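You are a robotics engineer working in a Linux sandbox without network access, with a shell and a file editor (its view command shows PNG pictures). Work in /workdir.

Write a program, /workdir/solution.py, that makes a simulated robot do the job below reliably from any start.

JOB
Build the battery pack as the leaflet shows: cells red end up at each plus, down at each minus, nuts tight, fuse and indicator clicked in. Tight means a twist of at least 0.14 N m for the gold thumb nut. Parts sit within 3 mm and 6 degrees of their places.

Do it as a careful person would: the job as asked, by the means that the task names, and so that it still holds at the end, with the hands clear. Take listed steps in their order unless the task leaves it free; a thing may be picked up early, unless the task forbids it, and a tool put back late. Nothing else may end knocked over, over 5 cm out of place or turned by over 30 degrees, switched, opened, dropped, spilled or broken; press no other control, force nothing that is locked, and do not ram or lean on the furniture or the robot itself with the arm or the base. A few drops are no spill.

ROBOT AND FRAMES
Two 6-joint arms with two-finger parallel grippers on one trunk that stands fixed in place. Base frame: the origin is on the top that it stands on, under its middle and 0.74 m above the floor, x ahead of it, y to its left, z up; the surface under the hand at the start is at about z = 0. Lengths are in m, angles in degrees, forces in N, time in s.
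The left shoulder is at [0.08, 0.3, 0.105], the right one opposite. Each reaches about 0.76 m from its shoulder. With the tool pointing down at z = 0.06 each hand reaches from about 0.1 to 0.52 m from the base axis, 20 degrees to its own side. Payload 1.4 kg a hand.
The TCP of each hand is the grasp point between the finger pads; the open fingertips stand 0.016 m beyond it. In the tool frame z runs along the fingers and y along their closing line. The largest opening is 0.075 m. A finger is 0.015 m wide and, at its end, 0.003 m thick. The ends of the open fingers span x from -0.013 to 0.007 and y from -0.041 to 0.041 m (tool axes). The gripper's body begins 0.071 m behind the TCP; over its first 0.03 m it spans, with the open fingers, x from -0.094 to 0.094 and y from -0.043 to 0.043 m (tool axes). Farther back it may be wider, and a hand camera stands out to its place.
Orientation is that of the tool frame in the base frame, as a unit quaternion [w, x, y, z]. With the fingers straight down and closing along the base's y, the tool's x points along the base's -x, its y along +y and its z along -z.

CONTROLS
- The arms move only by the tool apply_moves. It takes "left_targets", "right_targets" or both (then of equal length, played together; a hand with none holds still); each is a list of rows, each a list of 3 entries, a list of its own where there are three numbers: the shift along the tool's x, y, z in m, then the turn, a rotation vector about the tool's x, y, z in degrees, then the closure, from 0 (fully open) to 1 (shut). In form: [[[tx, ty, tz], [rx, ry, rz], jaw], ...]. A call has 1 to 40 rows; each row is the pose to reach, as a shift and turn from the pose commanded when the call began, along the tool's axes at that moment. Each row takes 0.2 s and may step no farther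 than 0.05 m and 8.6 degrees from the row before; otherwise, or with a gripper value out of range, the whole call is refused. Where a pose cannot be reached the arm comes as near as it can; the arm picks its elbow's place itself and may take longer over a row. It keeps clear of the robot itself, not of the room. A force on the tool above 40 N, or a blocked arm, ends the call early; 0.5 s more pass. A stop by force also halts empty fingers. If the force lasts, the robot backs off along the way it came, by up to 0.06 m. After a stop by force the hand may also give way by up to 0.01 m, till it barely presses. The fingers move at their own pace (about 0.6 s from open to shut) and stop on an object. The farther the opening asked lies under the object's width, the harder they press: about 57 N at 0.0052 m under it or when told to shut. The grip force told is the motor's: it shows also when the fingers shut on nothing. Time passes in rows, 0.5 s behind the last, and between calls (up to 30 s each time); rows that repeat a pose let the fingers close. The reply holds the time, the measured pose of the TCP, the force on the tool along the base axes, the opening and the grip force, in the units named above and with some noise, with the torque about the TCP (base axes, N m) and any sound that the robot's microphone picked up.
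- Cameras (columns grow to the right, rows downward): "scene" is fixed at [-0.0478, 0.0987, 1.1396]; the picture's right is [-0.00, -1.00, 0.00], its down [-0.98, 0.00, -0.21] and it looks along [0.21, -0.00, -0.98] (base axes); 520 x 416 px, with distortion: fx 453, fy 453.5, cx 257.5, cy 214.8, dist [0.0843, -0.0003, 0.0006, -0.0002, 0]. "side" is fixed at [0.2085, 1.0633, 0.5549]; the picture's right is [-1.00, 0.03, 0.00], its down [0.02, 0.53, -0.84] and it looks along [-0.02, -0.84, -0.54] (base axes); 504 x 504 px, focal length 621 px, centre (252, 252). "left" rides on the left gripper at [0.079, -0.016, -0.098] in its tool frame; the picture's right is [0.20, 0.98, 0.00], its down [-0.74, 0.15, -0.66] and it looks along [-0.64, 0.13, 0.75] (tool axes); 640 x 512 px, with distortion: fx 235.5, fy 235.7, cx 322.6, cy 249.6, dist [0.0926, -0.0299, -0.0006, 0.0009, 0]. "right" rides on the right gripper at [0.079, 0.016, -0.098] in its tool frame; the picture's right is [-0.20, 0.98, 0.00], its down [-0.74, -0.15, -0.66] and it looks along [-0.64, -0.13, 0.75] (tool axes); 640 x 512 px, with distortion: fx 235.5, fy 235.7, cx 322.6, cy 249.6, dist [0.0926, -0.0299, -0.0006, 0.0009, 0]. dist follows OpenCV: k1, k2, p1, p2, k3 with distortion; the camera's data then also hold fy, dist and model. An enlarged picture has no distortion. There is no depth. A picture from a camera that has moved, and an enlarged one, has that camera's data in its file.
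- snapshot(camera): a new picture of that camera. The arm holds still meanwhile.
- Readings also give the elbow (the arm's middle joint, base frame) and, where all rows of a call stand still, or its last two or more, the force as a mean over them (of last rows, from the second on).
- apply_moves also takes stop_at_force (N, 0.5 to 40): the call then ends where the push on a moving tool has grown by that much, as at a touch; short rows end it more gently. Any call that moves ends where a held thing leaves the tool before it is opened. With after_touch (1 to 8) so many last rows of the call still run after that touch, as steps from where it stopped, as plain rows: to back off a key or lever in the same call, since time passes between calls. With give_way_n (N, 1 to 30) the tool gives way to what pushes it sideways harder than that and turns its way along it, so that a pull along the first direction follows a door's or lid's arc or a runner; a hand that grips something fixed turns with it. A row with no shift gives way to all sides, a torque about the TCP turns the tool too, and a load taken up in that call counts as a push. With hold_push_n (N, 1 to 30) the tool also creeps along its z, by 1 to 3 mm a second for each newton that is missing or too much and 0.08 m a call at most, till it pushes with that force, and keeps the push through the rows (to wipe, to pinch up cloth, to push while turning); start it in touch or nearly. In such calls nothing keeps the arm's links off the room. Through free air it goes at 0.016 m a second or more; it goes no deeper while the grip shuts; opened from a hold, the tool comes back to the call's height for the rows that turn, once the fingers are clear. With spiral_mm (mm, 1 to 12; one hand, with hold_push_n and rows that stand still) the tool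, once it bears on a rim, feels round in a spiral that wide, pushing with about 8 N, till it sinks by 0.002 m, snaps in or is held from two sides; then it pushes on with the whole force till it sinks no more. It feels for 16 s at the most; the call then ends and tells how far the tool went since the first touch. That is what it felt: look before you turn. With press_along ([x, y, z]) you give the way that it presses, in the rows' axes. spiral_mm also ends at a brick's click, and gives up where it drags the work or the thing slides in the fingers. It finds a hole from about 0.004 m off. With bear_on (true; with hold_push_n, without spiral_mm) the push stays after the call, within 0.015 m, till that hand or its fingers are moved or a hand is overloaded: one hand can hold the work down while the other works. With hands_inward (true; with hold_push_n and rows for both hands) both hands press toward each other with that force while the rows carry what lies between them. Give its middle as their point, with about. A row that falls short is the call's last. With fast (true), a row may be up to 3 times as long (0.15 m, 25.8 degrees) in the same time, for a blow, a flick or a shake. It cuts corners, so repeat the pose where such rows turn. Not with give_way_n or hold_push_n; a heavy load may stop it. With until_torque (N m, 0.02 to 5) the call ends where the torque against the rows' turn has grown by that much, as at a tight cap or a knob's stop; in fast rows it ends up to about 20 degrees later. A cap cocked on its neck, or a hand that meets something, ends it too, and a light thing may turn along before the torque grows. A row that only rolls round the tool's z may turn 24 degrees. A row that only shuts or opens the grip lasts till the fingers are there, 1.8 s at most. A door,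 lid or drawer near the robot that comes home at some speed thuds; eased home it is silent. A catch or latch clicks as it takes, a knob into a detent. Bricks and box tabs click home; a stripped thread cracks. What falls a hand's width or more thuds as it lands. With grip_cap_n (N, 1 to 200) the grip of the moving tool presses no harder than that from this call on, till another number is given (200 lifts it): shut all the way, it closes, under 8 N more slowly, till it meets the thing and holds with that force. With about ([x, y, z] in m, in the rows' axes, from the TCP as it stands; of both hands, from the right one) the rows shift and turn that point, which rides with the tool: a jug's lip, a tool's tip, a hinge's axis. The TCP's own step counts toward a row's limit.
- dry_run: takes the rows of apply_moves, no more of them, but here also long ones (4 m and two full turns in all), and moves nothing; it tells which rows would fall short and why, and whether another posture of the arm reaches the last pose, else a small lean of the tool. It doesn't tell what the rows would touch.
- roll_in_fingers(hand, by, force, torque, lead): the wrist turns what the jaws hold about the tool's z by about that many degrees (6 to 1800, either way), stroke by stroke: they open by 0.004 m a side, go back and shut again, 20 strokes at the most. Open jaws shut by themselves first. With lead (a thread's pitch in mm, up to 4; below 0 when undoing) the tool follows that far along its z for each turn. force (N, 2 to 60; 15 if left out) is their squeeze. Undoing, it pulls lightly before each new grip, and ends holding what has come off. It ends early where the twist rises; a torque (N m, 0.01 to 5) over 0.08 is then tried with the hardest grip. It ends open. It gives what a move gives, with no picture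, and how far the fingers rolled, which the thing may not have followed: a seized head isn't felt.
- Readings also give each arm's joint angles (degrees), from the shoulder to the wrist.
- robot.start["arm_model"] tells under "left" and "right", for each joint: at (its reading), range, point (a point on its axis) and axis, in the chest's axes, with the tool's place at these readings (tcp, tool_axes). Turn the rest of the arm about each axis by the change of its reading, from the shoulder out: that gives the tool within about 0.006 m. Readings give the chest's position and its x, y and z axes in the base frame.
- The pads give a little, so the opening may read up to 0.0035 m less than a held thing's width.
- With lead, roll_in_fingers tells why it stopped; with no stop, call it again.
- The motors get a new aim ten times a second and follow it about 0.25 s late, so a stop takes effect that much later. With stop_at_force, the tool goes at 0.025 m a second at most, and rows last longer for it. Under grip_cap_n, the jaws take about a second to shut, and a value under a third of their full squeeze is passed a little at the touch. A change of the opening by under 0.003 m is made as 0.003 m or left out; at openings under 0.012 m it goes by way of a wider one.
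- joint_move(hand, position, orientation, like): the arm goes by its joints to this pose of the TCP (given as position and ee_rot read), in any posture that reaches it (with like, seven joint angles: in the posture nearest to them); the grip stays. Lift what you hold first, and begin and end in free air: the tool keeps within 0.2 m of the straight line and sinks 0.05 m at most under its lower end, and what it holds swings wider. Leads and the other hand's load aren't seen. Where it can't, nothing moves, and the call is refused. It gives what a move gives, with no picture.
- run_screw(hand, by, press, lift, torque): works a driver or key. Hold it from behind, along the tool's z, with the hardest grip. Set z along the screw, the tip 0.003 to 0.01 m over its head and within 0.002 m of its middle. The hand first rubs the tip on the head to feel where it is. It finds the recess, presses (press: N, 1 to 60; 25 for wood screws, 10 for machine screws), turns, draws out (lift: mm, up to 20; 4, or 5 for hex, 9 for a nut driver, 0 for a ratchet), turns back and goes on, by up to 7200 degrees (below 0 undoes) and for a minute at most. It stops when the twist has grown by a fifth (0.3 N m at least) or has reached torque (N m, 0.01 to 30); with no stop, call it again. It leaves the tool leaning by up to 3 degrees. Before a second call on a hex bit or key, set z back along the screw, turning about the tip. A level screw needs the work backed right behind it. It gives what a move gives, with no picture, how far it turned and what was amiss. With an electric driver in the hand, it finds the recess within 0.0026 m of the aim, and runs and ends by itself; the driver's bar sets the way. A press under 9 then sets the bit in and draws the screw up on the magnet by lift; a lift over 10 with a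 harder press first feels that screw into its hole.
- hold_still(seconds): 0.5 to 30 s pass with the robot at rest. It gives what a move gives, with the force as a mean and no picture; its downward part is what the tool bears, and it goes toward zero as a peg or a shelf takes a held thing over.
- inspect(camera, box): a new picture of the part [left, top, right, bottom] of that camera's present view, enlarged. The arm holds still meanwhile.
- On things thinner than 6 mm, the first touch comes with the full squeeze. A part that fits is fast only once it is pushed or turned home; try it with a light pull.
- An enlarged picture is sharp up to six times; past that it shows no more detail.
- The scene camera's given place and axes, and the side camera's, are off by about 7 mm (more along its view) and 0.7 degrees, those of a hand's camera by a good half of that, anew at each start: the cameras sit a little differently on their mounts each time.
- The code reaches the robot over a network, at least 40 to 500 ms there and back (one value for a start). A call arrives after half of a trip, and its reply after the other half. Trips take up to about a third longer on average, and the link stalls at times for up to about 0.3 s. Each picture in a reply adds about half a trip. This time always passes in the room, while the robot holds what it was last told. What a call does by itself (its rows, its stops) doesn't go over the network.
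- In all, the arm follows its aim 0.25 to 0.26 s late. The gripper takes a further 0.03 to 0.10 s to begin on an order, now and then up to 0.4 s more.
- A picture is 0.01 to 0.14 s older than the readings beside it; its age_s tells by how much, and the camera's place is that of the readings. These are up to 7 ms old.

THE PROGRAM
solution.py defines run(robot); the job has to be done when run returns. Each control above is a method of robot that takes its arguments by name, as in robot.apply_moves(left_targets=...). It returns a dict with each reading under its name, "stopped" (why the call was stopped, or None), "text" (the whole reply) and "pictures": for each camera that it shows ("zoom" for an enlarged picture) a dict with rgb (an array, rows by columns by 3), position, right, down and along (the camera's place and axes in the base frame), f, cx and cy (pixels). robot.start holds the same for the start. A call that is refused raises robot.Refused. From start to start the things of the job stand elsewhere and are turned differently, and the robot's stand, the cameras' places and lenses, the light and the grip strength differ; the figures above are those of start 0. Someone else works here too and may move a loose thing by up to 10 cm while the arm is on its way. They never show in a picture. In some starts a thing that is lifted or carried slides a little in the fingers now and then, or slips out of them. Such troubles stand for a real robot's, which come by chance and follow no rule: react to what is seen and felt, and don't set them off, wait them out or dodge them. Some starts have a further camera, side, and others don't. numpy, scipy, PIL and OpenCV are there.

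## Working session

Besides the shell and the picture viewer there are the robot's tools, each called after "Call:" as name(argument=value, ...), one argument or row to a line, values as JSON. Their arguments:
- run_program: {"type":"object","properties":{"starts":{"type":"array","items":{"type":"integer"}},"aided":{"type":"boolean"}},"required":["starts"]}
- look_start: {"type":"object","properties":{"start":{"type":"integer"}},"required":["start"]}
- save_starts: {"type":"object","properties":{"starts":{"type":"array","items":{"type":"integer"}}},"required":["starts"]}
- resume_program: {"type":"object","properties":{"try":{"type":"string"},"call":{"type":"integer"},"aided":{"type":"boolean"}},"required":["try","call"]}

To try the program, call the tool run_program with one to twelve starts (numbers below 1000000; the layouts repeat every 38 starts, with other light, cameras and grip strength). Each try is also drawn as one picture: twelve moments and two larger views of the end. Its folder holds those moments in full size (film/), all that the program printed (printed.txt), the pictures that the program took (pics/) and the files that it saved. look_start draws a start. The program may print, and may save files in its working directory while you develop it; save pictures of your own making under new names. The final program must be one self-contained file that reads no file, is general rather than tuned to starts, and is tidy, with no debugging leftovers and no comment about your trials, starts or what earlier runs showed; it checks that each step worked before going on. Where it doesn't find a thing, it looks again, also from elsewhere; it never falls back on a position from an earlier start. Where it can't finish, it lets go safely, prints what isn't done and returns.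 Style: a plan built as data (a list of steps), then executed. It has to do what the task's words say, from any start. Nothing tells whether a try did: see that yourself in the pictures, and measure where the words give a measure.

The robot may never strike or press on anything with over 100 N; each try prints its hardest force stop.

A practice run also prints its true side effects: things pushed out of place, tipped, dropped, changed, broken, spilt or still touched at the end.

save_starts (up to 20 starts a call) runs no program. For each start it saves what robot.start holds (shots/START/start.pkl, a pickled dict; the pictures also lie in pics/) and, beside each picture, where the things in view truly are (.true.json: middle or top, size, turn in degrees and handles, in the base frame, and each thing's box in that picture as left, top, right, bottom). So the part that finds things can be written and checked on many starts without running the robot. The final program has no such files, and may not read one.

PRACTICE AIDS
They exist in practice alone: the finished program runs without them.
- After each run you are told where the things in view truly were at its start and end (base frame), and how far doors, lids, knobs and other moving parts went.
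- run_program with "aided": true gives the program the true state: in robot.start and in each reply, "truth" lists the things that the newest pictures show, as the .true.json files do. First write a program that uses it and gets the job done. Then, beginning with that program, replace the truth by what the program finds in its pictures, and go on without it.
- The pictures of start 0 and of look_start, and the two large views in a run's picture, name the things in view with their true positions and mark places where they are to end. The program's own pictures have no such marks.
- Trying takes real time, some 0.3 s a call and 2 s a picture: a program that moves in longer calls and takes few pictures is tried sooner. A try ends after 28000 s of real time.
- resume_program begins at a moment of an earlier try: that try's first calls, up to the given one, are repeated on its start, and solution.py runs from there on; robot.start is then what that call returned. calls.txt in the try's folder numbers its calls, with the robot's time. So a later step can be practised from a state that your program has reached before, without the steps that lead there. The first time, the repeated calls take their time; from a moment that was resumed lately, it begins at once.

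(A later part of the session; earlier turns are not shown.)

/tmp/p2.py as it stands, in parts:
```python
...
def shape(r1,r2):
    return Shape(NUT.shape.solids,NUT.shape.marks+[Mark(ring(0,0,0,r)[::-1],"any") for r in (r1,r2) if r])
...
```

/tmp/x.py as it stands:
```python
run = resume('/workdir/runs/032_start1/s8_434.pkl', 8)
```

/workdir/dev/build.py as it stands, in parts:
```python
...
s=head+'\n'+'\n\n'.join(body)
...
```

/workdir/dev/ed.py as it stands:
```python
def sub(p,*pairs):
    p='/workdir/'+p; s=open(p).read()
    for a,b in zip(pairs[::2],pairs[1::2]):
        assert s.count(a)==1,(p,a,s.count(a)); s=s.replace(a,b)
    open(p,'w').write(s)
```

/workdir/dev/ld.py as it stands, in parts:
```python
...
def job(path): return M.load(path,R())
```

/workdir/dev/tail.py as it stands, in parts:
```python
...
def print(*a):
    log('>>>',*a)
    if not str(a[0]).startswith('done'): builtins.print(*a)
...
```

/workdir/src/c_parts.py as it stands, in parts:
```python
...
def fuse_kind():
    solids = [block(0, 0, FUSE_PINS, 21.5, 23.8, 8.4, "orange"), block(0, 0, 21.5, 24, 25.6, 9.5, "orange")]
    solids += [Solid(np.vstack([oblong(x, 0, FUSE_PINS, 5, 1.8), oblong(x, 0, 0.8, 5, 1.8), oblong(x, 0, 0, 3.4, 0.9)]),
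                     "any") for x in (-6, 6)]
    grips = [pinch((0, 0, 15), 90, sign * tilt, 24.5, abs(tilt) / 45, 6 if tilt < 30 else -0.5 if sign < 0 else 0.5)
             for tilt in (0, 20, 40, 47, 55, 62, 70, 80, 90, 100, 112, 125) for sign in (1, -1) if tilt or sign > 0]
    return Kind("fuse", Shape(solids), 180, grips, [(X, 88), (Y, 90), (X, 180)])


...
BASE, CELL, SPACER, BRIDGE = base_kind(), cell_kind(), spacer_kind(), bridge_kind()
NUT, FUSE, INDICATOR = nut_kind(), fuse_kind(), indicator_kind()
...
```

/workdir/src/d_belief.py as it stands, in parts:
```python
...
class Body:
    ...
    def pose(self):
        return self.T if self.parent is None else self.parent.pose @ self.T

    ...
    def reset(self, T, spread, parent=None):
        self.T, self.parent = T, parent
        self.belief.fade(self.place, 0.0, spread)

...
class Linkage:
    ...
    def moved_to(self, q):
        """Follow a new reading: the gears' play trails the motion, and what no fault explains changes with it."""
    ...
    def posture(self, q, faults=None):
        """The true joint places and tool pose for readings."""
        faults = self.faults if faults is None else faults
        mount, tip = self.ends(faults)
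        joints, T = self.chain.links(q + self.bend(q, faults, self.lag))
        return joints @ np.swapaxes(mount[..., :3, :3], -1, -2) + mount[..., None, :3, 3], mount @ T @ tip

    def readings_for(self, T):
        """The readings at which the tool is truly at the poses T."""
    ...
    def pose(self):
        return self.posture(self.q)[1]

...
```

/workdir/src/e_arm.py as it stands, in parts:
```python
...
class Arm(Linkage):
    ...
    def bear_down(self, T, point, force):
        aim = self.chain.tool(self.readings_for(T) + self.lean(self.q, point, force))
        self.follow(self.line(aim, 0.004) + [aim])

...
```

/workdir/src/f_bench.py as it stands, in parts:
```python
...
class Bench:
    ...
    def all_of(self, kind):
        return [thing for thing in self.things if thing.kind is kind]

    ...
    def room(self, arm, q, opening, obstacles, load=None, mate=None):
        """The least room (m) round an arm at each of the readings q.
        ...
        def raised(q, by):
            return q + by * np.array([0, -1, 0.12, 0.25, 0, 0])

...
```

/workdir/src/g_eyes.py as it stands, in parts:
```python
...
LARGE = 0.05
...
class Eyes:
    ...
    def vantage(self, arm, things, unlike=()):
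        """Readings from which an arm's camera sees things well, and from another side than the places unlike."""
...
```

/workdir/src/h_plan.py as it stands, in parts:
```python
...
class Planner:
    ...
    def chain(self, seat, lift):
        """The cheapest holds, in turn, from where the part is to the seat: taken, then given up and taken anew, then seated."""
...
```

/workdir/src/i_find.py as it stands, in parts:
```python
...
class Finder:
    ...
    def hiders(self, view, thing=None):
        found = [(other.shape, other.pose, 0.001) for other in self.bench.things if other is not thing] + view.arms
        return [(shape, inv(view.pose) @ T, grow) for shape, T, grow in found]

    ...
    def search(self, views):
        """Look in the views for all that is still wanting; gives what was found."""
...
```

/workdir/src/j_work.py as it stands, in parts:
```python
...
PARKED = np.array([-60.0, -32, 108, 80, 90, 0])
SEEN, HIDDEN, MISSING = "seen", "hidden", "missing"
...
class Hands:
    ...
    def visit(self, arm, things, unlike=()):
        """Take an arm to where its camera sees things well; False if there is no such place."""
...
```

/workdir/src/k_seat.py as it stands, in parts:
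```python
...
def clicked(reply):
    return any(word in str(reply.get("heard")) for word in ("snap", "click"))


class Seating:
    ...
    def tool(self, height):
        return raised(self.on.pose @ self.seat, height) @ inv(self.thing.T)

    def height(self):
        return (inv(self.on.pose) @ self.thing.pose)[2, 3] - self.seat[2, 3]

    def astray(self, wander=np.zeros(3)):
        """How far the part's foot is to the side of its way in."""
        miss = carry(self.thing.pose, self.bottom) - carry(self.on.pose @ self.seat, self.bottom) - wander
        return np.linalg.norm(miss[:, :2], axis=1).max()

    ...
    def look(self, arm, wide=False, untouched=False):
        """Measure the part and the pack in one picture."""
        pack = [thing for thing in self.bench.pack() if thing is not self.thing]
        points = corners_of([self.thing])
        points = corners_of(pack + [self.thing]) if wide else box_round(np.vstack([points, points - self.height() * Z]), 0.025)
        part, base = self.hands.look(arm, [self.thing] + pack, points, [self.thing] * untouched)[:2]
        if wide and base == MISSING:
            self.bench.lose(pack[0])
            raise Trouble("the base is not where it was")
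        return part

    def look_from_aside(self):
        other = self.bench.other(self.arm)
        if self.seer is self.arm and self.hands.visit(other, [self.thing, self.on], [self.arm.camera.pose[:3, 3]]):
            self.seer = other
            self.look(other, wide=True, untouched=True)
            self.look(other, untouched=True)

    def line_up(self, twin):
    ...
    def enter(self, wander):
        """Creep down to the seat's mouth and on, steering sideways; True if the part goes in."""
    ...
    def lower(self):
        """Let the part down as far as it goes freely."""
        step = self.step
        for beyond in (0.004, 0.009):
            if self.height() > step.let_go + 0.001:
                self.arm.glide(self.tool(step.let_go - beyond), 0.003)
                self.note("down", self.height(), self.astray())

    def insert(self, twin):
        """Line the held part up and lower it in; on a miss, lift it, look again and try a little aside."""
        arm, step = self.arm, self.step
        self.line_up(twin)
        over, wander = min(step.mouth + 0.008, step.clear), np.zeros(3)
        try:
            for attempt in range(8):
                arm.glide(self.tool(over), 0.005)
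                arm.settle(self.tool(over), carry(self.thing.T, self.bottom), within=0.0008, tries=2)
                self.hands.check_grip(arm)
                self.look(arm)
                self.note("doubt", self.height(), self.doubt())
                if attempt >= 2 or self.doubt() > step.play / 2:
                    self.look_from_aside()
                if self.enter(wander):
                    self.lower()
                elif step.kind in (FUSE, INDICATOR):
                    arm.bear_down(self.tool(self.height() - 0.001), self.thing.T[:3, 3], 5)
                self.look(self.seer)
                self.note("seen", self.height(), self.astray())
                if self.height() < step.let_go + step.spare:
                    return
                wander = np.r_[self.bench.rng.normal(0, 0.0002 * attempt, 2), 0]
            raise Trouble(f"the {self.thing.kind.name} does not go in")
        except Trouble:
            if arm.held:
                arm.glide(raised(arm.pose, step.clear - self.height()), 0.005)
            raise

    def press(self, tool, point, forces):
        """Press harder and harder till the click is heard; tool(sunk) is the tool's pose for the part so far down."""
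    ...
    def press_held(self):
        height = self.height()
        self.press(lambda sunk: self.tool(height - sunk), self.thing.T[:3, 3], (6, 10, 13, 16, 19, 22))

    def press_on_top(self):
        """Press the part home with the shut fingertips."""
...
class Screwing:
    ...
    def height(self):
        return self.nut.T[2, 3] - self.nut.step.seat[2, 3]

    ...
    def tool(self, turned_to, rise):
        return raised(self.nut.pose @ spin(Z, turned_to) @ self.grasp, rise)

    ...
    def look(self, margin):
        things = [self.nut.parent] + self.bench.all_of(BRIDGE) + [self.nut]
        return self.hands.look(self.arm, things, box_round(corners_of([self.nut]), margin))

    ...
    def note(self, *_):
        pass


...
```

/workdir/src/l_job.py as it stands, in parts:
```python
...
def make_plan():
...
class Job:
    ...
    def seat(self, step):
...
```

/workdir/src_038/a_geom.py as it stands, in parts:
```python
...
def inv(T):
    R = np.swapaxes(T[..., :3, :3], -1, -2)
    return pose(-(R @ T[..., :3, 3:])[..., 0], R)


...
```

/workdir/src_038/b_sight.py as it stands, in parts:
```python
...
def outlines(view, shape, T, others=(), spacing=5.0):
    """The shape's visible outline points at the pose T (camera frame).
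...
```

```bash
cd /workdir; cat src/j_work.py
```

```text
from i_find import *

# -------------------------------------------------------------- the handwork

PARKED = np.array([-60.0, -32, 108, 80, 90, 0])
SEEN, HIDDEN, MISSING = "seen", "hidden", "missing"


class Moved(Trouble):
    """A thing is not quite where the plan took it to be."""


def doubts_about(thing):
    """How far a thing may have gone since it was last seen: a little, or more."""
    if isinstance(thing.parent, Arm):
        A = adjoint(inv(thing.T) @ pose((0, 0, 0.008)))
        return [A @ spread_of(*sizes) @ A.T for sizes in (((1.2, 0.4, 1.2), (1, 2, 1)), ((4, 0.6, 4), (2, 10, 2)))]
    R = thing.pose[:3, :3]
    yaw = 0.01 if thing.kind.round and abs(R[2, 2]) > 0.9 else 1
    if thing.step:
        return [spread_of(0.3, (0.3, 0.3, 0.2 * yaw), R), spread_of((0.7, 0.7, 3), (2, 2, 0.5 * yaw), R)]
    return [spread_of((1.5, 1.5, 0.3), (0.3, 0.3, 1.5 * yaw), R), spread_of((10, 10, 1.5), (1.5, 1.5, 12 * yaw), R)]


def box_round(points, margin):
    return np.vstack([points + margin, points - margin])


class Hands:
    """Takes parts up, passes them on and puts them down, looking at each stage."""

    def __init__(self, bench, eyes):
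        self.bench, self.eyes = bench, eyes

    def look(self, arm, things, points=None, untouched=()):
        """Measure things with a hand's camera, and tell for each whether it is seen, hidden or missing."""
        view = self.eyes.close_up(arm.side, corners_of(things) if points is None else points, 0.014)
        found = []
        for thing in things:
            if thing.kind is BASE:
                self.eyes.follow_pack(view, *doubts_about(thing))
            fit = self.eyes.measure(view, thing, doubts_about(thing)[:1 if thing in untouched or thing.kind is BASE else 2])
            found.append(HIDDEN if fit.count < 25 else SEEN if fit.score >= GOOD_FIT else MISSING)
        return found

    def park(self, arm):
        if np.abs(arm.q - PARKED).max() > 6:
            self.bench.travel(arm, PARKED)

    def go(self, arm, T, opening=None):
        q = arm.readings_for(T)
        if arm.chain.room(q) < 0.3:
            raise Moved(f"the {arm.side} arm doesn't reach")
        self.bench.travel(arm, q, opening)

    def visit(self, arm, things, unlike=()):
        """Take an arm to where its camera sees things well; False if there is no such place."""
        for _ in range(3):
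            try:
                self.bench.travel(arm, self.eyes.vantage(arm, things, unlike))
                return True
            except Trouble:
                self.back_off(arm)
        return False

    def back_off(self, arm):
        """Draw a hand straight back from whatever it is close to."""
        for _ in range(3):
            aims = [arm.pose, raised(arm.pose, 0.025), backed(arm.pose, 0.025)]
            q = arm.readings_for(np.array(aims))
            room = self.bench.own_room(arm, q, arm.opening) + [0.001, 0.002, 0] - (arm.chain.room(q) < [-9, 0.5, 0.5])
            if room[0] > 0.012 or room.argmax() == 0:
                return
            arm.glide(aims[room.argmax()], 0.006)

    def sight(self, arm, thing):
        """Look at the part that a hand is about to take, till it is seen to keep still."""
        first = before = carry(thing.pose, thing.shape.corners)
        for _ in range(6):
            found = self.look(arm, [thing])[0]
            if found != SEEN:
                break
            now = carry(thing.pose, thing.shape.corners)
            if np.linalg.norm(now - first, axis=1).max() > 0.014:
                raise Moved(f"the {thing.kind.name} lies a little elsewhere")
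            if np.linalg.norm(now - before, axis=1).max() < 0.002:
                return
            before = now
        if not isinstance(thing.parent, Arm):
            self.bench.lose(thing)
        raise Trouble(f"the {thing.kind.name} is not where it was")

    def grasp(self, hold, thing, away, way):
        """Come in on a part from so far away, and shut the fingers on it."""
        arm = hold.arm

        def tool(distance):
            return away(thing.pose @ hold.grasp, distance)

        self.go(arm, tool(way), hold.opening)
        self.sight(arm, thing)
        arm.glide(tool(0.02), 0.008)
        arm.settle(tool(0.02), within=0.001, tries=2)
        self.sight(arm, thing)
        arm.glide(tool(0), 0.005)
        arm.settle(tool(0), within=0.0009, tries=3)
        arm.set_jaws(0, grip_cap_n=15 if hold.grip.rough else 200)
        if not (arm.width > 0.007 if hold.grip.rough else -0.0045 < arm.width - hold.grip.width < 0.003):
            width = in_mm(arm.width)
            arm.set_jaws(hold.opening)
            arm.glide(away(arm.pose, way), 0.008)
            thing.examined = False
            thing.loosen(doubts_about(thing)[1])
            raise Trouble(f"the fingers shut to {width} mm on the {thing.kind.name}")
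        pads, meant = pose((0, 0, 0.016 - hold.grip.depth)), inv(hold.grasp)
        slip = offset(pads, inv(arm.pose) @ thing.pose @ hold.grasp @ pads) * [1, 0, 1, 0, 1, 0]
        T = nudge(pads, slip) @ inv(pads) @ meant
        A = adjoint(inv(T) @ pads)
        thing.reset(T, A @ spread_of((0.7, 0.3, 0.7), (1, 1.5, 1)) @ A.T, arm)
        arm.held, arm.grip = thing, copy.copy(hold.grip)
        if hold.grip.rough:
            arm.grip.width = arm.width

    def check_grip(self, arm):
        thing = arm.held
        if arm.width < arm.grip.width - 0.006:
            self.bench.lose(thing)
            raise Trouble(f"the {thing.kind.name} has slipped out")

    def check_held(self, arm):
        self.check_grip(arm)
        if not arm.grip.rough:
            self.look(arm, [arm.held])

    def release(self, arm, parent=None):
        arm.held.attach(parent)
        arm.held = None
        arm.set_jaws(arm.grip.width + JAW_SPARE)

    def take(self, hold, thing):
        arm = hold.arm
        self.park(self.bench.other(arm))
        self.grasp(hold, thing, raised, HOVER)
        arm.glide(raised(arm.pose, HOVER), 0.006)
        self.check_held(arm)

    def stand(self, hold, thing):
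        """Put a held part down on the table."""
        arm, place = hold.arm, hold.place @ hold.twin
        self.park(self.bench.other(arm))
        self.go(arm, raised(hold.tool, HOVER))
        self.check_held(arm)
        tool = place @ inv(thing.T)
        arm.glide(raised(tool, 0.008), 0.008)
        arm.settle(raised(tool, 0.008), within=0.001, tries=2)
        arm.glide(raised(tool, -0.005), 0.003)
        self.release(arm)
        thing.reset(shifted(place, (thing.pose - place)[:3, 3] * [1, 1, 0]), 2 * doubts_about(thing)[0])
        arm.glide(raised(arm.pose, HOVER), 0.006)
        if arm.grip.rough:
            thing.examined = False
            raise Moved(f"the {thing.kind.name} was moved to where it can be gripped")
        self.sight(arm, thing)

    def put_away(self, arm):
        """Stand a held part on a free spot."""
        thing = arm.held
        planner, node = Planner(self.bench, thing), (arm, arm.grip_now())
        hold = planner.on_table(node, node)[1]
        if hold is None:
            raise Trouble(f"there is no place to put the {thing.kind.name} down")
        self.stand(hold, thing)

    def pass_on(self, give, take, thing):
        """Pass a held part to the other hand."""
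        giver, taker = give.arm, take.arm
        self.park(taker)
        self.go(giver, give.tool)
        self.check_held(giver)
        self.grasp(take, thing, backed, AIR_BACK)
        giver.held = None
        giver.set_jaws(give.opening)
        giver.glide(backed(giver.pose, AIR_BACK), 0.008)
        self.check_held(taker)

    def fetch(self, things, seat, lift):
        """Bring one of the things into a hold from which it can be seated; gives that hold and the thing."""
        for _ in range(12):
            holds, thing = self.first_chain(things, seat, lift)
            things = [thing]
            if not isinstance(thing.parent, Arm):
                self.take(holds[0], thing)
            elif len(holds) == 2:
                return holds[1], thing
            elif holds[1].in_air:
                self.pass_on(holds[1], holds[2], thing)
            else:
                self.stand(holds[1], thing)
        raise Trouble(f"the {things[0].kind.name} does not come into a good grip")

    def first_chain(self, things, seat, lift):
        """The holds for the first of the things that can be brought to the seat, if need be close by the robot itself."""
        for self.bench.berth, thing in itertools.product(BERTHS, things):
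            try:
                return Planner(self.bench, thing).chain(seat, lift), thing
            except Trouble as trouble:
                failure = trouble
        raise failure
```

```bash
cd /workdir; for d in runs/03[4-9]_start* runs/04*_start*; do [ -f $d/log.txt ] || continue; awk -v D=$d '/STEP 12/{f=1} f&&/plan indi/{p=$(NF-2)} f&&/ seen /{s=s" "$4"/"$5} f&&/ press /{q=q" "$4} f&&/ home /{h=h" "$4"/"$5} END{if(p) print D,p,"| seen",substr(s,1,200),"| press",q,"| home",h}' $d/log.txt; done | cut -c1-250; cat dev/ld.py; awk '/STEP 11/{f=1} /STEP 12/{f=0} f' runs/041_start25/log.txt | grep -v -E "creep" | cut -c1-190 | head -40
```

```text
runs/037_start22 L-16@12 | seen  6.3/4.16 0.5/0.27 | press  0.2 0.1 0.6 0.9 1.7 3.2 0.2 0.5 0.9 1.9 | home  1.1/0.28 -0.1/0.07
runs/038_start6 R+0@11 | seen  4.1/1.34 | press  0.2 0.6 1.1 1.4 1.7 2.1 0.7 1.5 2.2 3.5 | home  1.3/0.30 0.0/0.25
runs/040_start10 L+29@13 | seen  4.2/0.51 | press  3.8 5.3 6.2 6.5 8.0 | home  -0.1/0.08
runs/041_start19 R+0@12 | seen  3.8/0.41 | press  3.4 4.1 4.6 4.6 6.1 | home  -0.0/0.06
runs/041_start24 L+0@13 | seen  4.0/0.47 | press  3.0 4.4 4.8 5.7 | home  0.1/0.18
runs/041_start25 L-15@14 | seen  3.7/0.65 | press  3.3 3.8 4.1 5.2 | home  -0.2/0.16
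runs/041_start3 L+0@12 | seen  2.0/0.33 | press  1.6 2.4 2.8 2.9 4.1 | home  -0.0/0.18
runs/041_start30 L-15@13 | seen  1.1/0.03 | press  0.7 1.4 1.9 2.5 3.5 | home  0.0/0.04
runs/041_start31 R+0@12 | seen  4.0/0.56 | press  3.7 4.2 4.6 4.6 5.9 | home  0.1/0.13
import sys,os,types,pickle
os.chdir('/tmp')
src=open('/workdir/solution.py').read()
M=types.ModuleType('M'); sys.modules['M']=M; exec(compile(src,'solution.py','exec'),M.__dict__)
globals().update({k:v for k,v in M.__dict__.items() if not k.startswith('__') and k!='print'})
os.chdir('/workdir')
class R:
    n=0;t=0
def job(path): return M.load(path,R())
c776 t957 STEP 11 fuse clicked in real 1221
c782 t966   find fuse orange left 0.97@0.15,0.30 0.97@0.15,0.30 0.71@0.14,0.31 0.70@0.14,0.30
c782 t966   found ['fuse'] missing []
c782 t966   plan fuse [146.53 304.21   4.42] L+123@11_L-55@17 16.3 3s
c785 t975     look l fus 0.97/125 d0.3 a0.4
c788 t977     look l fus 0.99/124 d0.3 a0.4
c790 t980     gripped w 29.4 F 13
c791 t982   plan fuse [145.27 302.39  35.21] L+123@11_L-55@17 13.7 2s
c798 t1000 >>> fuse clicked in: the fuse was moved to where it can be gripped
c805 t1007   find fuse orange left 0.97@0.17,0.24 0.97@0.17,0.24 0.73@0.17,0.27 0.72@0.17,0.27
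c805 t1007   found ['fuse'] missing []
c805 t1007   plan fuse [165.04 237.74   4.16] L-55@17 3.0 1s
c809 t1018     look l fus 0.99/123 d0.8 a0.6
c812 t1020     look l fus 0.99/122 d0.2 a0.3
c814 t1022     gripped w 24.9 F 53
c816 t1024     look l fus 0.89/86 d0.6 a1.8
c816 t1024   plan fuse [162.67 237.29  35.43] L+53@18 1.6 0s
c819 t1031     look l fus 0.86/87 d0.1 a0.2
c820 t1031     look l fus 1.00/32 d0.0 a0.0; bas 0.92/195 d0.9 a0.1; bri 0.97/174 d0.3 a0.0; nut 0.93/27 d0.0 a0.0
c827 t1036     look l fus 0.85/64 d0.1 a0.2; bas 0.89/119 d0.7 a0.1; bri 0.97/249 d0.1 a0.0; nut 0.87/35 d0.1 a0.1
c827 t1036     doubt 12.0 0.59 F [ 0.   0.8 -1. ]
c831 t1044       pack 0.78/823 off 1.1
c831 t1044       pack 0.79/825 off 1.2
c831 t1044     look r fus 0.72/27 d0.6 a0.0; bas 0.58/349 d0.0 a0.0; bri 0.99/210 d0.8 a0.1; nut 0.99/28 d0.1 a0.0
c832 t1046 >>> fuse clicked in: the base is not where it was
c849 t1059   find base dark scene 0.87@0.29,0.03 0.80@0.29,0.03 0.80@0.29,0.03 0.23@-0.01,-0.00
c849 t1059   found ['base'] missing []
c849 t1059   plan fuse [141.33 445.04 177.96] L+53@18 1.6 0s
c852 t1072     look l fus 0.82/87 d0.0 a0.2
c853 t1072     look l fus 0.93/33 d0.0 a0.0; bas 0.93/244 d1.0 a0.1; bri 0.97/175 d0.3 a0.0; nut 1.00/19 d0.0 a0.0
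c857 t1075     look l fus 0.87/62 d0.0 a0.0; bas 0.97/116 d0.2 a0.1; bri 0.98/250 d0.1 a0.0; nut 0.89/34 d0.1 a0.1
c857 t1075     doubt 15.2 0.38 F [0.5 0.3 0.2]
c861 t1082       pack 0.77/724 off 1.1
c861 t1082       pack 0.76/725 off 1.1
c861 t1082     look r fus 0.59/20 d0.0 a0.0; bas 0.70/282 d0.9 a0.1; bri 0.98/194 d0.1 a0.1; nut 0.99/20 d0.0 a0.0
c862 t1082     look r fus 0.57/42 d0.0 a0.0; bas 0.93/27 d0.2 a0.1; bri 0.99/275 d0.2 a0.1; nut 0.86/37 d0.3 a0.1
c875 t1095     look r fus 0.69/29 d0.5 a0.2; bas 0.92/35 d0.1 a0.0; bri 0.99/253 d0.1 a0.0; nut 0.82/39 d0.2 a0.0
c875 t1095     seen 5.4 0.25 F [-1.4  0.2  4.7]
c876 t1097     press 0.2 6.00 F [-0.2  0.   6.4]
c877 t1099     press 1.2 10.00 F [0.3 0.3 8.9]
```

```bash
cd /workdir; awk '/STEP 11/{f=1} /STEP 12/{f=0} f' runs/041_start30/log.txt | grep -v -E "creep" | cut -c1-170 | head -40; ls runs/041_start19/*.pkl | grep "/s1"; ls runs/041_start30/*.pkl | grep "/s1"; ls runs/041_start25/*.pkl | grep -E "/s1|/m"
```

```text
c959 t1442 STEP 11 fuse clicked in real 1565
c962 t1446   find fuse orange left 0.94@0.20,0.81 0.94@0.20,0.81 0.51@0.17,0.81 0.38@0.20,0.80
c962 t1446   found ['fuse'] missing []
c962 t1446   plan fuse [203.15 812.39   4.14] L-62@17 3.4 0s
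c965 t1452     look l fus 0.93/123 d0.3 a0.5
c969 t1456     look l fus 0.84/124 d0.2 a0.2
c972 t1460     gripped w 24.8 F 57
c974 t1462     look l fus 0.99/87 d1.1 a1.4
c974 t1462   plan fuse [204.12 810.85  27.47] L+60@17 2.5 0s
c977 t1468     look l fus 0.75/86 d0.1 a0.1
c978 t1468     look l fus 0.90/30 d0.0 a0.1; bas 0.80/133 d0.8 a0.1; bri 0.84/172 d0.3 a0.0; nut 1.00/16 d0.0 a0.0
c983 t1474       pack 0.79/702 off 0.6
c983 t1474       pack 0.78/702 off 0.8
c983 t1474     look l fus 0.84/76 d0.1 a0.4; bas 1.00/54 d0.1 a0.1; bri 0.92/243 d0.6 a0.1; cel 0.53/36 d0.0 a0.0; nut 0.86/45 d0.1 a0.0
c983 t1474     doubt 13.1 0.54 F [ 0.2  0.6 -0.2]
c986 t1483     look r fus 0.92/30 d3.0 a0.3; bas 0.82/303 d1.2 a0.3; bri 0.88/125 d0.3 a0.1; nut 0.89/35 d0.1 a0.0
c987 t1483     look r fus 0.96/44 d0.1 a0.3; bas 0.75/177 d0.1 a0.0; bri 0.93/167 d0.1 a0.0; nut 0.82/59 d0.1 a0.1
c995 t1495       pack 0.79/687 off 0.9
c995 t1495       pack 0.79/687 off 0.9
c995 t1495     look r fus 0.94/27 d0.9 a0.2; bas 0.73/225 d0.1 a0.0; bri 0.93/129 d0.1 a0.0; nut 0.82/59 d0.1 a0.0
c995 t1495     seen 5.7 0.84 F [ 0.2 -0.2  4.3]
c999 t1501     look l fus 0.80/77 d0.0 a0.1; bas 1.00/52 d0.4 a0.1; bri 0.92/241 d0.4 a0.1; cel 0.56/34 d0.0 a0.0; nut 0.81/45 d0.1 a0.0
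c999 t1501     doubt 14.2 0.31 F [-0.1 -0.7 -0.5]
c1007 t1511     look r fus 0.95/27 d0.7 a0.1; bas 0.76/233 d0.1 a0.0; bri 0.92/125 d0.0 a0.0; nut 0.81/59 d0.1 a0.0
c1007 t1511     seen 5.9 0.41 F [0.7 0.8 4.4]
c1011 t1517     look l fus 0.81/74 d0.0 a0.3; bas 1.00/52 d0.4 a0.1; bri 0.92/241 d0.5 a0.0; nut 0.85/43 d0.0 a0.0
c1011 t1517     doubt 15.9 0.30 F [ 0.3  1.2 -0.5]
c1022 t1531       pack 0.79/690 off 0.8
c1022 t1531       pack 0.79/689 off 0.9
c1022 t1531     look r fus 0.93/27 d0.7 a0.1; bas 0.74/231 d0.1 a0.0; bri 0.92/126 d0.0 a0.0; nut 0.82/59 d0.0 a0.0
c1022 t1531     seen 5.7 0.11 F [-0.8  1.2  3.1]
c1026 t1537     look l fus 0.81/74 d0.0 a0.2; bas 1.00/53 d0.4 a0.1; bri 0.91/245 d0.4 a0.1; cel 0.58/34 d0.0 a0.0; nut 0.86/43 d0.0 a0.0
c1026 t1537     doubt 15.7 0.29 F [ 0.6  0.2 -0.2]
c1035 t1549       pack 0.79/688 off 0.6
c1035 t1549       pack 0.79/687 off 0.7
c1035 t1549     look r fus 1.00/26 d0.6 a0.1; bas 0.75/220 d0.0 a0.0; bri 0.90/130 d0.0 a0.0; nut 0.80/59 d0.0 a0.0
c1035 t1549     seen 5.8 1.14 F [-0.7  0.2  4.5]
c1039 t1555     look l fus 0.79/74 d0.0 a0.1; bas 1.00/52 d0.5 a0.1; bri 0.92/242 d0.4 a0.0; cel 0.53/33 d0.0 a0.0; nut 0.84/43 d0.0 a0.0
c1039 t1555     doubt 16.1 0.28 F [1.  0.6 0.6]
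c1047 t1566     look r fus 1.00/26 d0.6 a0.0; bas 0.75/238 d0.1 a0.0; bri 0.92/123 d0.1 a0.0; nut 0.82/59 d0.0 a0.0
runs/041_start19/s10_641.pkl
runs/041_start19/s11_901.pkl
runs/041_start19/s12_1616.pkl
runs/041_start19/s1_114.pkl
runs/041_start30/s10_776.pkl
runs/041_start30/s11_959.pkl
runs/041_start30/s12_1197.pkl
runs/041_start30/s1_92.pkl
runs/041_start25/m0281_cel.pkl
runs/041_start25/m0282_cel.pkl
runs/041_start25/m0544_bas.pkl
runs/041_start25/m0831_bas.pkl
runs/041_start25/m0862_fus.pkl
runs/041_start25/m0945_ind.pkl
runs/041_start25/s10_555.pkl
runs/041_start25/s11_776.pkl
runs/041_start25/s12_883.pkl
runs/041_start25/s1_75.pkl
```

```bash
cd /workdir; cp -r src src_041; cat > /tmp/vt.py <<'E'
import sys,time; sys.path.insert(0,'/workdir/dev')
from ld import *
J=job('runs/041_start19/s11_901.pkl'); b=J.bench; e=J.eyes
step=make_plan()[11]; th=b.all_of(FUSE)[0]; on=b.all_of(BRIDGE)[0]
L,Rr=b.arms
g=FUSE.grips[0]
best=None
for twin in FUSE.twins:
    T=raised(on.pose@step.seat@twin,0.014)@g.T
    q=L.readings_for(T); print(q,L.chain.room(q))
    if best is None or L.chain.room(q)>best[0]: best=(L.chain.room(q),q)
L.moved_to(best[1]); L.width=0.0249; th.reset(inv(g.T),np.eye(6)*1e-8,L); L.held=th; L.grip=g
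Rr.moved_to(PARKED)
lens=e.lenses['right']
for k in range(6):
    t=time.time(); q=e.vantage(Rr,[th,on],[L.camera.pose[:3,3]])
    C=Rr.posture(q[None])[1][0]@Rr.camera.T
    hid=[(s,inv(C)@w,gr) for s,w,gr in e.hiders([th],[L])]
    T=inv(C)@th.pose
    print('%.1fs'%(time.time()-t),(inv(th.pose)@C)[:3,3]*1000,len(outlines(lens,th.shape,T,hid,1.0)[0]),len(outlines(lens,th.shape,T,(),1.0)[0]))
print((inv(th.pose)@L.camera.pose)[:3,3]*1000)
E
OMP_NUM_THREADS=1 python3 /tmp/vt.py
```

```text
[57.27 14.58 90.4  75.27 90.65 46.12] 12.727889808952668
[  69.02    2.33  104.16   73.73   90.56 -122.13] -4.134456632833093
0.7s [ 162.98 -142.5    85.14] 45 125
0.7s [ 196.77 -136.81  117.78] 37 121
0.7s [233.49 168.05 109.25] 24 83
0.7s [ 218.31 -153.44  134.02] 32 106
0.7s [ 157.45 -156.93  118.42] 47 120
0.7s [227.97 198.73  93.89] 33 98
[ 16.66 -81.14 124.42]
```

```bash
cd /workdir; sed -n 14,75p src/c_parts.py; sed -n 126,150p src/c_parts.py
```

```text
def at(x, y, z, R=np.eye(3)):
    return pose(np.array([x, y, z]) * MM, R)


def plus_sign(x, y, z, length, width):
    a, b = length / 2, width / 2
    return [[x + i, y + j, z] for i, j in ((a, b), (b, b), (b, a), (-b, a), (-b, b), (-a, b),
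                                           (-a, -b), (-b, -b), (-b, -a), (b, -a), (b, -b), (a, -b))]


class Grip:
    """A way to hold a part: the tool's pose in the part's frame, and the width between the pads.

    A rough grip isn't square to the part, and serves only to move it to another spot."""

    def __init__(self, T, width, depth, cost=0.0, rough=False):
        self.T, self.width, self.depth, self.cost, self.rough = T, width, depth, cost, rough


def pinch(point, yaw, tilt, width, cost=0.0, depth=8.0):
    """The grip at a point of a part, with the fingertips so deep beyond it."""
    return Grip(at(*point, rot(Z, yaw) @ rot(Y, tilt) @ DOWN) @ at(0, 0, depth - 16), width * MM, depth * MM, cost)


class Kind:
    """A sort of thing: its shape, the turns that leave it the same, how it can be held and lie, and be taken if on edge."""

    def __init__(self, name, shape, same_after=360, grips=(), lying=((X, 0),), edge_grips=()):
        self.name, self.shape, self.grips, self.edge_grips = name, shape, list(grips), list(edge_grips)
        self.round = same_after < 90
        self.twins = spin(Z, np.arange(0, 360, same_after))
        self.skin = np.vstack([solid.skin(0.006) for solid in shape.solids]) if grips else None
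        self.rests = []
        for axis, deg in lying:
            R = rot(axis, deg)
            self.rests.append(pose(-np.r_[(R @ shape.middle)[:2], (shape.corners @ R[2]).min()], R))


def base_kind():
    solids = [block(0, 0, 2.1, PLATE_TOP - 0.1, 196, 68, "dark", 5, 0.7),
              block(0, 0, PLATE_TOP, POCKET_RIM, 139.8, 27.7, "any"),
              block(-88, -22, PLATE_TOP, 17.8, 15.7, 15.7, "red", 1.5, 0.5)]
    for x in STUDS:
        solids += [turned(x, 0, [(PLATE_TOP, 6), (POST_TOP, 6)], "gold", 6),
                   turned(x, 0, [(POST_TOP, 3), (STUD_TOP - 2, 3), (STUD_TOP, 1.9)], "any", 16)]
    mouths = [ring(x, 0, POCKET_RIM, 10.6) for x in POCKETS]
    marks = [Mark(mouth, "dark") for mouth in mouths]
    marks += [Mark(ring(x, 0, PLATE_TOP + 0.1, 5), "bright", mouth) for x, mouth in zip(POCKETS, mouths)]
    marks += [Mark(plus_sign(x, -24, PLATE_TOP, 12.4, 3.15), "red") for x in POCKETS[::2]]
    marks += [Mark(oblong(x, -24, PLATE_TOP, 12.4, 3.2), "bright") for x in POCKETS[1::2]]
    return Kind("base", Shape(solids, marks + [Mark(ring(-88, -22, 17.9, 3.5), "bright")]))


def cell_kind():
    shape = Shape([turned(0, 0, [(0, 8.2), (0.8, 9), (52, 9)], "teal", 32),
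                   turned(0, 0, [(52, 9.03), (64.2, 9.03), (CELL_LENGTH, 8.2)], "red", 32)],
                  [Mark(ring(0, 0, CELL_LENGTH, 3.95), "any")])
    grips = [pinch((0, 0, z), 0, axial + tilt, 18, abs(tilt) / 30)
             for z, axial in ((57.5, 0), (7.5, 180)) for tilt in (0, 15, -15, 30, -30, 45, -45)]
    grips += [pinch((0, 0, 32.5), 0, tilt, 18, 0.5 + abs(abs(tilt) - 90) / 60)

def indicator_kind():
    plug = Solid(np.vstack([oblong(0, 5, INDICATOR_PLUG, 12, 4.9), oblong(0, 5, 0.8, 12, 4.9), oblong(0, 5, 0, 11, 4)]), "dark")
    solids = [block(0, 0, INDICATOR_PLUG + 0.2, 20, 36, 21.9, "blue", 2, 0.6), plug]
    marks = [Mark(oblong(0, 2.2, 20.2, 30, 13), "dark"), Mark(ring(12, -7.4, 20.6, 2.0), "bright")]
    grips = [pinch((0, 0, 14), yaw, tilt, 36, abs(90 - abs(90 - abs(tilt))) / 30, 5 - 3 * abs(math.sin(math.radians(tilt))))
             for yaw in (90, -90) for tilt in (0, 15, -15, 30, -30, 45, -45, 60, -60, 90, -90, 135, -135, 180)]
    return Kind("indicator", Shape(solids, marks), 360, grips, [(X, 23), (X, 180), (X, 90), (X, -90)])


def leaflet_kind():
    def patch(left, right, low, high, cue):
        return Mark(on_leaflet(oblong((left + right) / 2, (low + high) / 2, 0, right - left, high - low)), cue)

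    sheet = patch(-210, 210, 0, 297, "any")
    stand = Solid(np.vstack([sheet.outline / MM, [[-210, 200, 0], [210, 200, 0]]]), "none")
    return Kind("leaflet", Shape([stand], [sheet, patch(8, 193, 12.7, 76, "dark"), patch(111, 146, 33.1, 54.3, "any"),
                                           patch(54, 78.5, 38.6, 49.3, "orange"), patch(34, 47, 30, 59, "red")]))


def on_leaflet(points):
    """Points on the leaflet's sloping sheet, from their places across it and up it."""
    return np.asarray(points, float) @ rot(X, 58.5).T
```

```bash
cd /workdir; python3 - <<'E'
import sys; sys.path.insert(0,'dev')
from ed import sub
sub('src/c_parts.py', "24.5, abs(tilt) / 45, 6 if", "24.5, abs(sign * tilt + 25) / 45, 6 if")
sub('src/k_seat.py',
'''        part, base = self.hands.look(arm, [self.thing] + pack, points, [self.thing] * untouched)[:2]
        if wide and base == MISSING:
''','''        part, *found = self.hands.look(arm, [self.thing] + pack, points, [self.thing] * untouched)
        large = [state for thing, state in zip(pack, found) if thing.shape.radius > LARGE]
        if wide and large[0] == MISSING and SEEN not in large:
''',
'''        other = self.bench.other(self.arm)
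        if self.seer is self.arm and self.hands.visit(other, [self.thing, self.on], [self.arm.camera.pose[:3, 3]]):
            self.seer = other
            self.look(other, wide=True, untouched=True)
            self.look(other, untouched=True)
''','''        """Find the other hand's camera a place from which it sees the part."""
        other, places = self.bench.other(self.arm), [self.arm.camera.pose[:3, 3]]
        while self.seer is self.arm and len(places) < 3 and self.hands.visit(other, [self.thing, self.on], places):
            places.append(other.camera.pose[:3, 3])
            self.look(other, wide=True, untouched=True)
            if self.look(other, untouched=True) == SEEN or len(places) == 3:
                self.seer = other
''',
'''    def insert(self, twin):
''','''    def lean_on(self, force):
        self.arm.bear_down(self.tool(self.height() - 0.001), self.thing.T[:3, 3], force)
        self.clicked = clicked(self.arm.reply)

    def goes_in(self, wander):
        """Try the seat once. A push fit that has found the mouth needs a firm push to show it."""
        step = self.step
        push_fit, inside = step.action == "click_in", step.let_go + step.spare
        if self.enter(wander):
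            self.lower()
        elif push_fit:
            self.lean_on(5)
        self.look(self.seer)
        self.note("seen", self.height(), self.astray())
        if push_fit and inside <= self.height() < step.mouth - 0.0003:
            self.lean_on(13)
            self.look(self.seer)
            self.note("firm", self.height(), self.astray())
        return self.clicked or self.height() < inside

    def insert(self, twin):
''',
'''                if self.enter(wander):
                    self.lower()
                elif step.kind in (FUSE, INDICATOR):
                    arm.bear_down(self.tool(self.height() - 0.001), self.thing.T[:3, 3], 5)
                self.look(self.seer)
                self.note("seen", self.height(), self.astray())
                if self.height() < step.let_go + step.spare:
                    return
''','''                if self.goes_in(wander):
                    return
''',
'''        height = self.height()
        self.press(lambda sunk: self.tool(height - sunk), self.thing.T[:3, 3], (6, 10, 13, 16, 19, 22))
''','''        height = self.height()
        if not self.clicked:
            self.press(lambda sunk: self.tool(height - sunk), self.thing.T[:3, 3], (6, 10, 13, 16, 19, 22))
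''')
E
grep -n "def pack" -A8 src/f_bench.py; cat dev/build.py
```

```text
104:    def pack(self):
105-        return self.all_of(BASE) + [thing for thing in self.things if thing.step]
106-
107-    def all_of(self, kind):
108-        return [thing for thing in self.things if thing.kind is kind]
109-
110-    def feet(self):
111-        return [(TURRET, arm.ends(arm.faults)[0] @ pose(arm.chain.foot)) for arm in self.arms]
112-
"""python3 dev/build.py [dev|clean] -> solution.py"""
import glob,re,sys
mode=sys.argv[1] if len(sys.argv)>1 else 'dev'
head='''"""Builds the six-cell battery pack as its leaflet shows.

The plan (make_plan) is a list of steps, which Job carries out. Things are found in wide views by colour and outline;
one Kalman filter then keeps their poses together with the faults of the arms and cameras, and is corrected by a close
look at every stage. Holds, changes of hand and routes are planned clear of all that is known to be on the bench.
"""
import contextlib
import copy
import heapq
import itertools
import math
import re
from functools import lru_cache

import cv2
import numpy as np
from scipy import ndimage
from scipy.linalg import block_diag
from scipy.spatial import ConvexHull
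from scipy.spatial.transform import Rotation
'''
body=[]
for p in sorted(glob.glob('/workdir/src/[a-z]_*.py')):
    s=open(p).read(); s=s[s.index('# ---'):]; body.append(s.rstrip()+'\n')
s=head+'\n'+'\n\n'.join(body)
if mode=='clean':
    s=re.sub(r'\n    def note\(self, \*_\):\n        pass\n','',s)
    s=re.sub(r'\n *self\.note\(.*\)(?=\n)','',s)
    s=s.replace('\n\nSeating.note = Screwing.note\n','').replace('        self.tried = tried\n','').replace('        self.total = best[0]\n','')
    assert 'note' not in s
else:
    s+='\n\n'+open('/workdir/dev/tail.py').read()
    if len(sys.argv)>2: s+='\n'+open(sys.argv[2]).read()
open('/workdir/solution.py','w').write(s); compile(s,'solution.py','exec'); print(len(s.split('\n')),'lines')
```

```bash
cd /workdir; echo "run = resume('/workdir/runs/041_start19/s11_901.pkl', 11, 12)" > /tmp/x.py; python3 dev/build.py dev /tmp/x.py
```

```text
2940 lines
```

Call:
resume_program(
  try="041_start19",
  call=901,
)

```text
start 19: the program ran to its end; ended at 1574 s after 72 calls; force stops 0; side effects: none; picture: runs/042_start19/film.png
truly, at the start (base frame, m): pack base middle [0.215, -0.005, 0.046], turned -87.0 degrees; lithium cell middle [0.231, -0.208, 0.037], turned -78.0 degrees; lithium cell middle [0.242, -0.259, 0.037], turned -78.0 degrees; lithium cell middle [0.253, -0.31, 0.037], turned -78.0 degrees; lithium cell middle [0.284, -0.197, 0.037], turned -78.0 degrees; lithium cell middle [0.295, -0.248, 0.037], turned -78.0 degrees; lithium cell middle [0.306, -0.299, 0.037], turned -78.0 degrees; spacer frame middle [0.263, 0.263, 0.02], turned -92.0 degrees; contact bridge middle [0.333, 0.261, 0.021], turned -92.0 degrees; gold thumb nut middle [0.078, -0.05, 0.007], turned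 -93.0 degrees; gold thumb nut middle [0.064, -0.175, 0.007], turned 36.0 degrees; plug-in fuse middle [0.074, 0.142, 0.015], turned -55.0 degrees; charge indicator middle [0.145, 0.217, 0.008], turned -99.0 degrees; frame rest middle [0.298, 0.262, 0.008], turned -92.0 degrees; cell block middle [0.268, -0.253, 0.008], turned -78.0 degrees; leaflet middle [0.562, -0.047, 0.133], turned -84.0 degrees
truly, at the end (base frame, m): pack base middle [0.193, -0.009, 0.046], turned -104.0 degrees; lithium cell middle [0.207, 0.047, 0.04], turned -166.0 degrees; lithium cell middle [0.185, -0.042, 0.04], turned -62.0 degrees; lithium cell middle [0.191, -0.021, 0.04], turned -161.0 degrees; lithium cell middle [0.196, 0.002, 0.04], turned -151.0 degrees; lithium cell middle [0.201, 0.024, 0.04], turned -161.0 degrees; lithium cell middle [0.18, -0.065, 0.041], turned 169.0 degrees; spacer frame middle [0.193, -0.009, 0.052], turned -104.0 degrees; contact bridge middle [0.194, -0.009, 0.078], turned -104.0 degrees; gold thumb nut middle [0.212, 0.071, 0.089], turned 37.0 degrees; gold thumb nut middle [0.174, -0.089, 0.089], turned -32.0 degrees; plug-in fuse middle [0.202, 0.027, 0.088], turned -104.0 degrees; charge indicator middle [0.145, 0.217, 0.008], turned -99.0 degrees; cell block middle [0.268, -0.253, 0.008], turned -78.0 degrees; keypad board middle [0.24, -0.635, 0.027], turned -90.0 degrees; blue plug middle [0.151, 0.679, 0.007], turned -90.0 degrees
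fuse clicked in: the left arm was stopped: row 4 (row 4: the arm would meet the robot's body; short by 0.005 m and 0.0 degrees)
```

```bash
cd /workdir; grep -v -E "find | pack |creep" runs/042_start19/log.txt | cut -c1-170 | head -30; cat > /tmp/bp.py <<'E'
import sys,glob,re; sys.path.insert(0,'/workdir/dev')
from ld import *
for d in sys.argv[1:]:
    out=[]
    for p in sorted(glob.glob(d+'/s*_*.pkl'),key=lambda p:int(re.search(r'/s(\d+)_',p).group(1))):
        k=int(re.search(r'/s(\d+)_',p).group(1))
        if k not in (1,6,8,10,11,12): continue
        T=job(p).bench.all_of(BASE)[0].pose
        out.append('%d:(%.0f,%.0f,%.1f)'%(k,T[0,3]*1000,T[1,3]*1000,math.degrees(math.atan2(T[1,0],T[0,0]))))
    print(d[5:],*out)
E
OMP_NUM_THREADS=1 python3 /tmp/bp.py runs/041_start* runs/040_start10; grep -E "stroke|STEP|>>>" runs/041_start19/log.txt | awk '/STEP 10/{f=1} /STEP 11/{f=0} f' | cut -c1-170
```

```text
c901 t0 STEP 11 fuse clicked in real 1503
c904 t1453   found ['fuse'] missing []
c904 t1453   plan fuse [ 73.43 141.16   5.59] L-40@18 2.8 1s
c908 t1465     look l fus 0.93/63 d1.4 a0.7
c910 t1467     look l fus 0.91/63 d0.4 a0.2
c911 t1469    !! apply_moves {'left hand out of reach, approached as far as the arm can': "row 4 (row 4: the arm would meet the robot's body; short by 0.005 m and 0.0 deg
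c911 t1469 >>> fuse clicked in: the left arm was stopped: row 4 (row 4: the arm would meet the robot's body; short by 0.005 m and 0.0 degrees)
c918 t1480   plan fuse [ 72.78 141.21   4.38] L+0@13 5.6 1s
c923 t1498     look l fus 0.86/57 d1.3 a0.3
c926 t1501     look l fus 0.93/56 d0.3 a0.1
c928 t1505     gripped w 24.9 F 56
c930 t1507     look l fus 0.96/60 d0.9 a2.9
c930 t1507   plan fuse [ 70.94 142.19  33.81] L+2@12 2.4 0s
c933 t1511     look l fus 0.84/61 d0.4 a0.5
c934 t1511     look l fus 0.83/33 d0.1 a0.1; bas 0.97/354 d1.1 a0.1; bri 0.98/236 d0.4 a0.1; nut 0.91/60 d0.1 a0.1
c940 t1518     look l fus 0.80/47 d0.2 a0.2; bas 0.79/297 d0.1 a0.0; bri 0.99/257 d0.2 a0.0; nut 0.00/0 d0.0 a0.0
c940 t1518     doubt 15.4 0.42 F [-0.1  0.   0.7]
c943 t1524     look r fus 0.50/19 d0.0 a0.0; bas 0.88/549 d0.6 a0.1; bri 0.93/234 d0.1 a0.1; nut 0.90/60 d0.2 a0.1
c944 t1524     look r fus 0.57/25 d0.0 a0.0; bas 0.80/73 d0.0 a0.0; bri 0.95/252 d0.1 a0.0; nut 0.00/0 d0.0 a0.0
c947 t1531     look r fus 0.00/0 d0.0 a0.0; bas 0.77/276 d1.2 a0.2; bri 0.92/151 d0.3 a0.1; nut 0.88/45 d0.2 a0.0
c948 t1531     look r fus 0.78/29 d2.3 a0.8; bas 0.54/155 d0.0 a0.0; bri 0.95/199 d0.4 a0.1; nut 1.00/18 d0.0 a0.0
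c957 t1544     look r fus 0.68/11 d0.0 a0.0; bas 0.56/158 d0.0 a0.0; bri 0.97/177 d0.2 a0.0; nut 0.90/14 d0.0 a0.0
c957 t1544     seen 5.5 1.10 F [ 1.  -0.1  5. ]
c958 t1547     press 0.1 6.00 F [-0.2 -0.6  6.7]
c959 t1549     press 0.9 10.00 F [ 0.4 -0.3  9. ]
c960 t1550     press 2.7 13.00 F [ 0.8 -0.4 11.7]
c961 t1552    !! apply_moves {'heard': 'snap'} None
c961 t1552     press 6.6 16.00 F [ 0.6  0.8 15.7]
c965 t1558     look r fus 0.83/39 d0.4 a0.0; bas 0.56/159 d0.0 a0.0; bri 0.97/190 d0.2 a0.0; nut 1.00/16 d0.0 a0.0
c965 t1558     home 0.1 0.05 F [ 0.1  0.6 -0.1]
041_start19 1:(209,-5,-87.0) 6:(206,-5,-87.2) 8:(209,-5,-87.0) 10:(210,-7,-87.5) 11:(188,-12,-104.2) 12:(190,-19,-102.7)
041_start24 1:(293,77,-35.5) 6:(294,76,-35.7) 8:(294,77,-35.8) 10:(296,76,-35.6) 11:(296,75,-34.3) 12:(296,74,-34.5)
041_start25 1:(291,24,-97.5) 6:(290,25,-97.3) 8:(289,25,-97.4) 10:(290,26,-97.5) 11:(291,26,-98.3) 12:(291,27,-98.0)
041_start3 1:(291,455,-28.2) 6:(293,454,-28.3) 8:(293,455,-28.3) 10:(294,455,-28.5) 11:(293,456,-30.0) 12:(294,456,-30.1)
041_start30 1:(328,633,3.3) 6:(323,629,3.4) 8:(327,632,3.6) 10:(327,632,3.3) 11:(327,631,3.7) 12:(327,631,3.6)
041_start31 1:(173,11,-50.3) 6:(175,11,-50.1) 8:(174,12,-50.2) 10:(173,12,-49.5) 11:(172,13,-49.5) 12:(172,12,-49.5)
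040_start10 1:(266,86,-43.1) 6:(265,85,-43.2) 8:(266,85,-43.4) 10:(268,75,-43.3) 11:(269,78,-44.5) 12:(268,79,-44.3)
c641 t1026 STEP 10 both nuts tight real 1089
c665 t1060     stroke 240 h 0.82 [0.07 0.06 0.05 0.05 0.07 0.07 0.07 0.02 0.03 0.02] r tilt 0
c692 t1106     stroke 240 h 0.91 [ 0.01  0.1   0.07  0.    0.03 -0.    0.03  0.02  0.03  0.04] l tilt 0
c719 t1152     stroke 240 h 0.01 [0.05 0.05 0.05 0.09 0.03 0.08 0.03 0.03 0.   0.03] r tilt 0
c746 t1197     stroke 240 h 0.19 [ 0.01  0.08  0.06  0.03 -0.    0.04  0.    0.06  0.05  0.01] l tilt 0
c776 t1246     stroke 240 h -0.64 [0.02 0.07 0.03 0.06 0.09 0.08 0.15 0.12 0.09 0.09 0.06 0.1 ] r tilt 0
c803 t1292     stroke 240 h -0.55 [0.05 0.03 0.03 0.04 0.04 0.02 0.05 0.07 0.06 0.06] l tilt 0
c827 t1331     stroke 144 h -1.01 [0.06 0.05 0.1  0.09 0.19 0.25 0.35 0.36] r tilt 0
c860 t1382     stroke 240 h -1.08 [0.25 0.07 0.09 0.1  0.09 0.14 0.1  0.18 0.09 0.12 0.12 0.13 0.14 0.34 0.31 0.13] l tilt 0
c880 t1415     stroke 40 h -0.73 [0.27 0.53 0.38] r tilt 0
c900 t1447     stroke 40 h -1.30 [0.49 0.41 0.26] l tilt 0
c901 t1450 >>> done: both nuts tight
```

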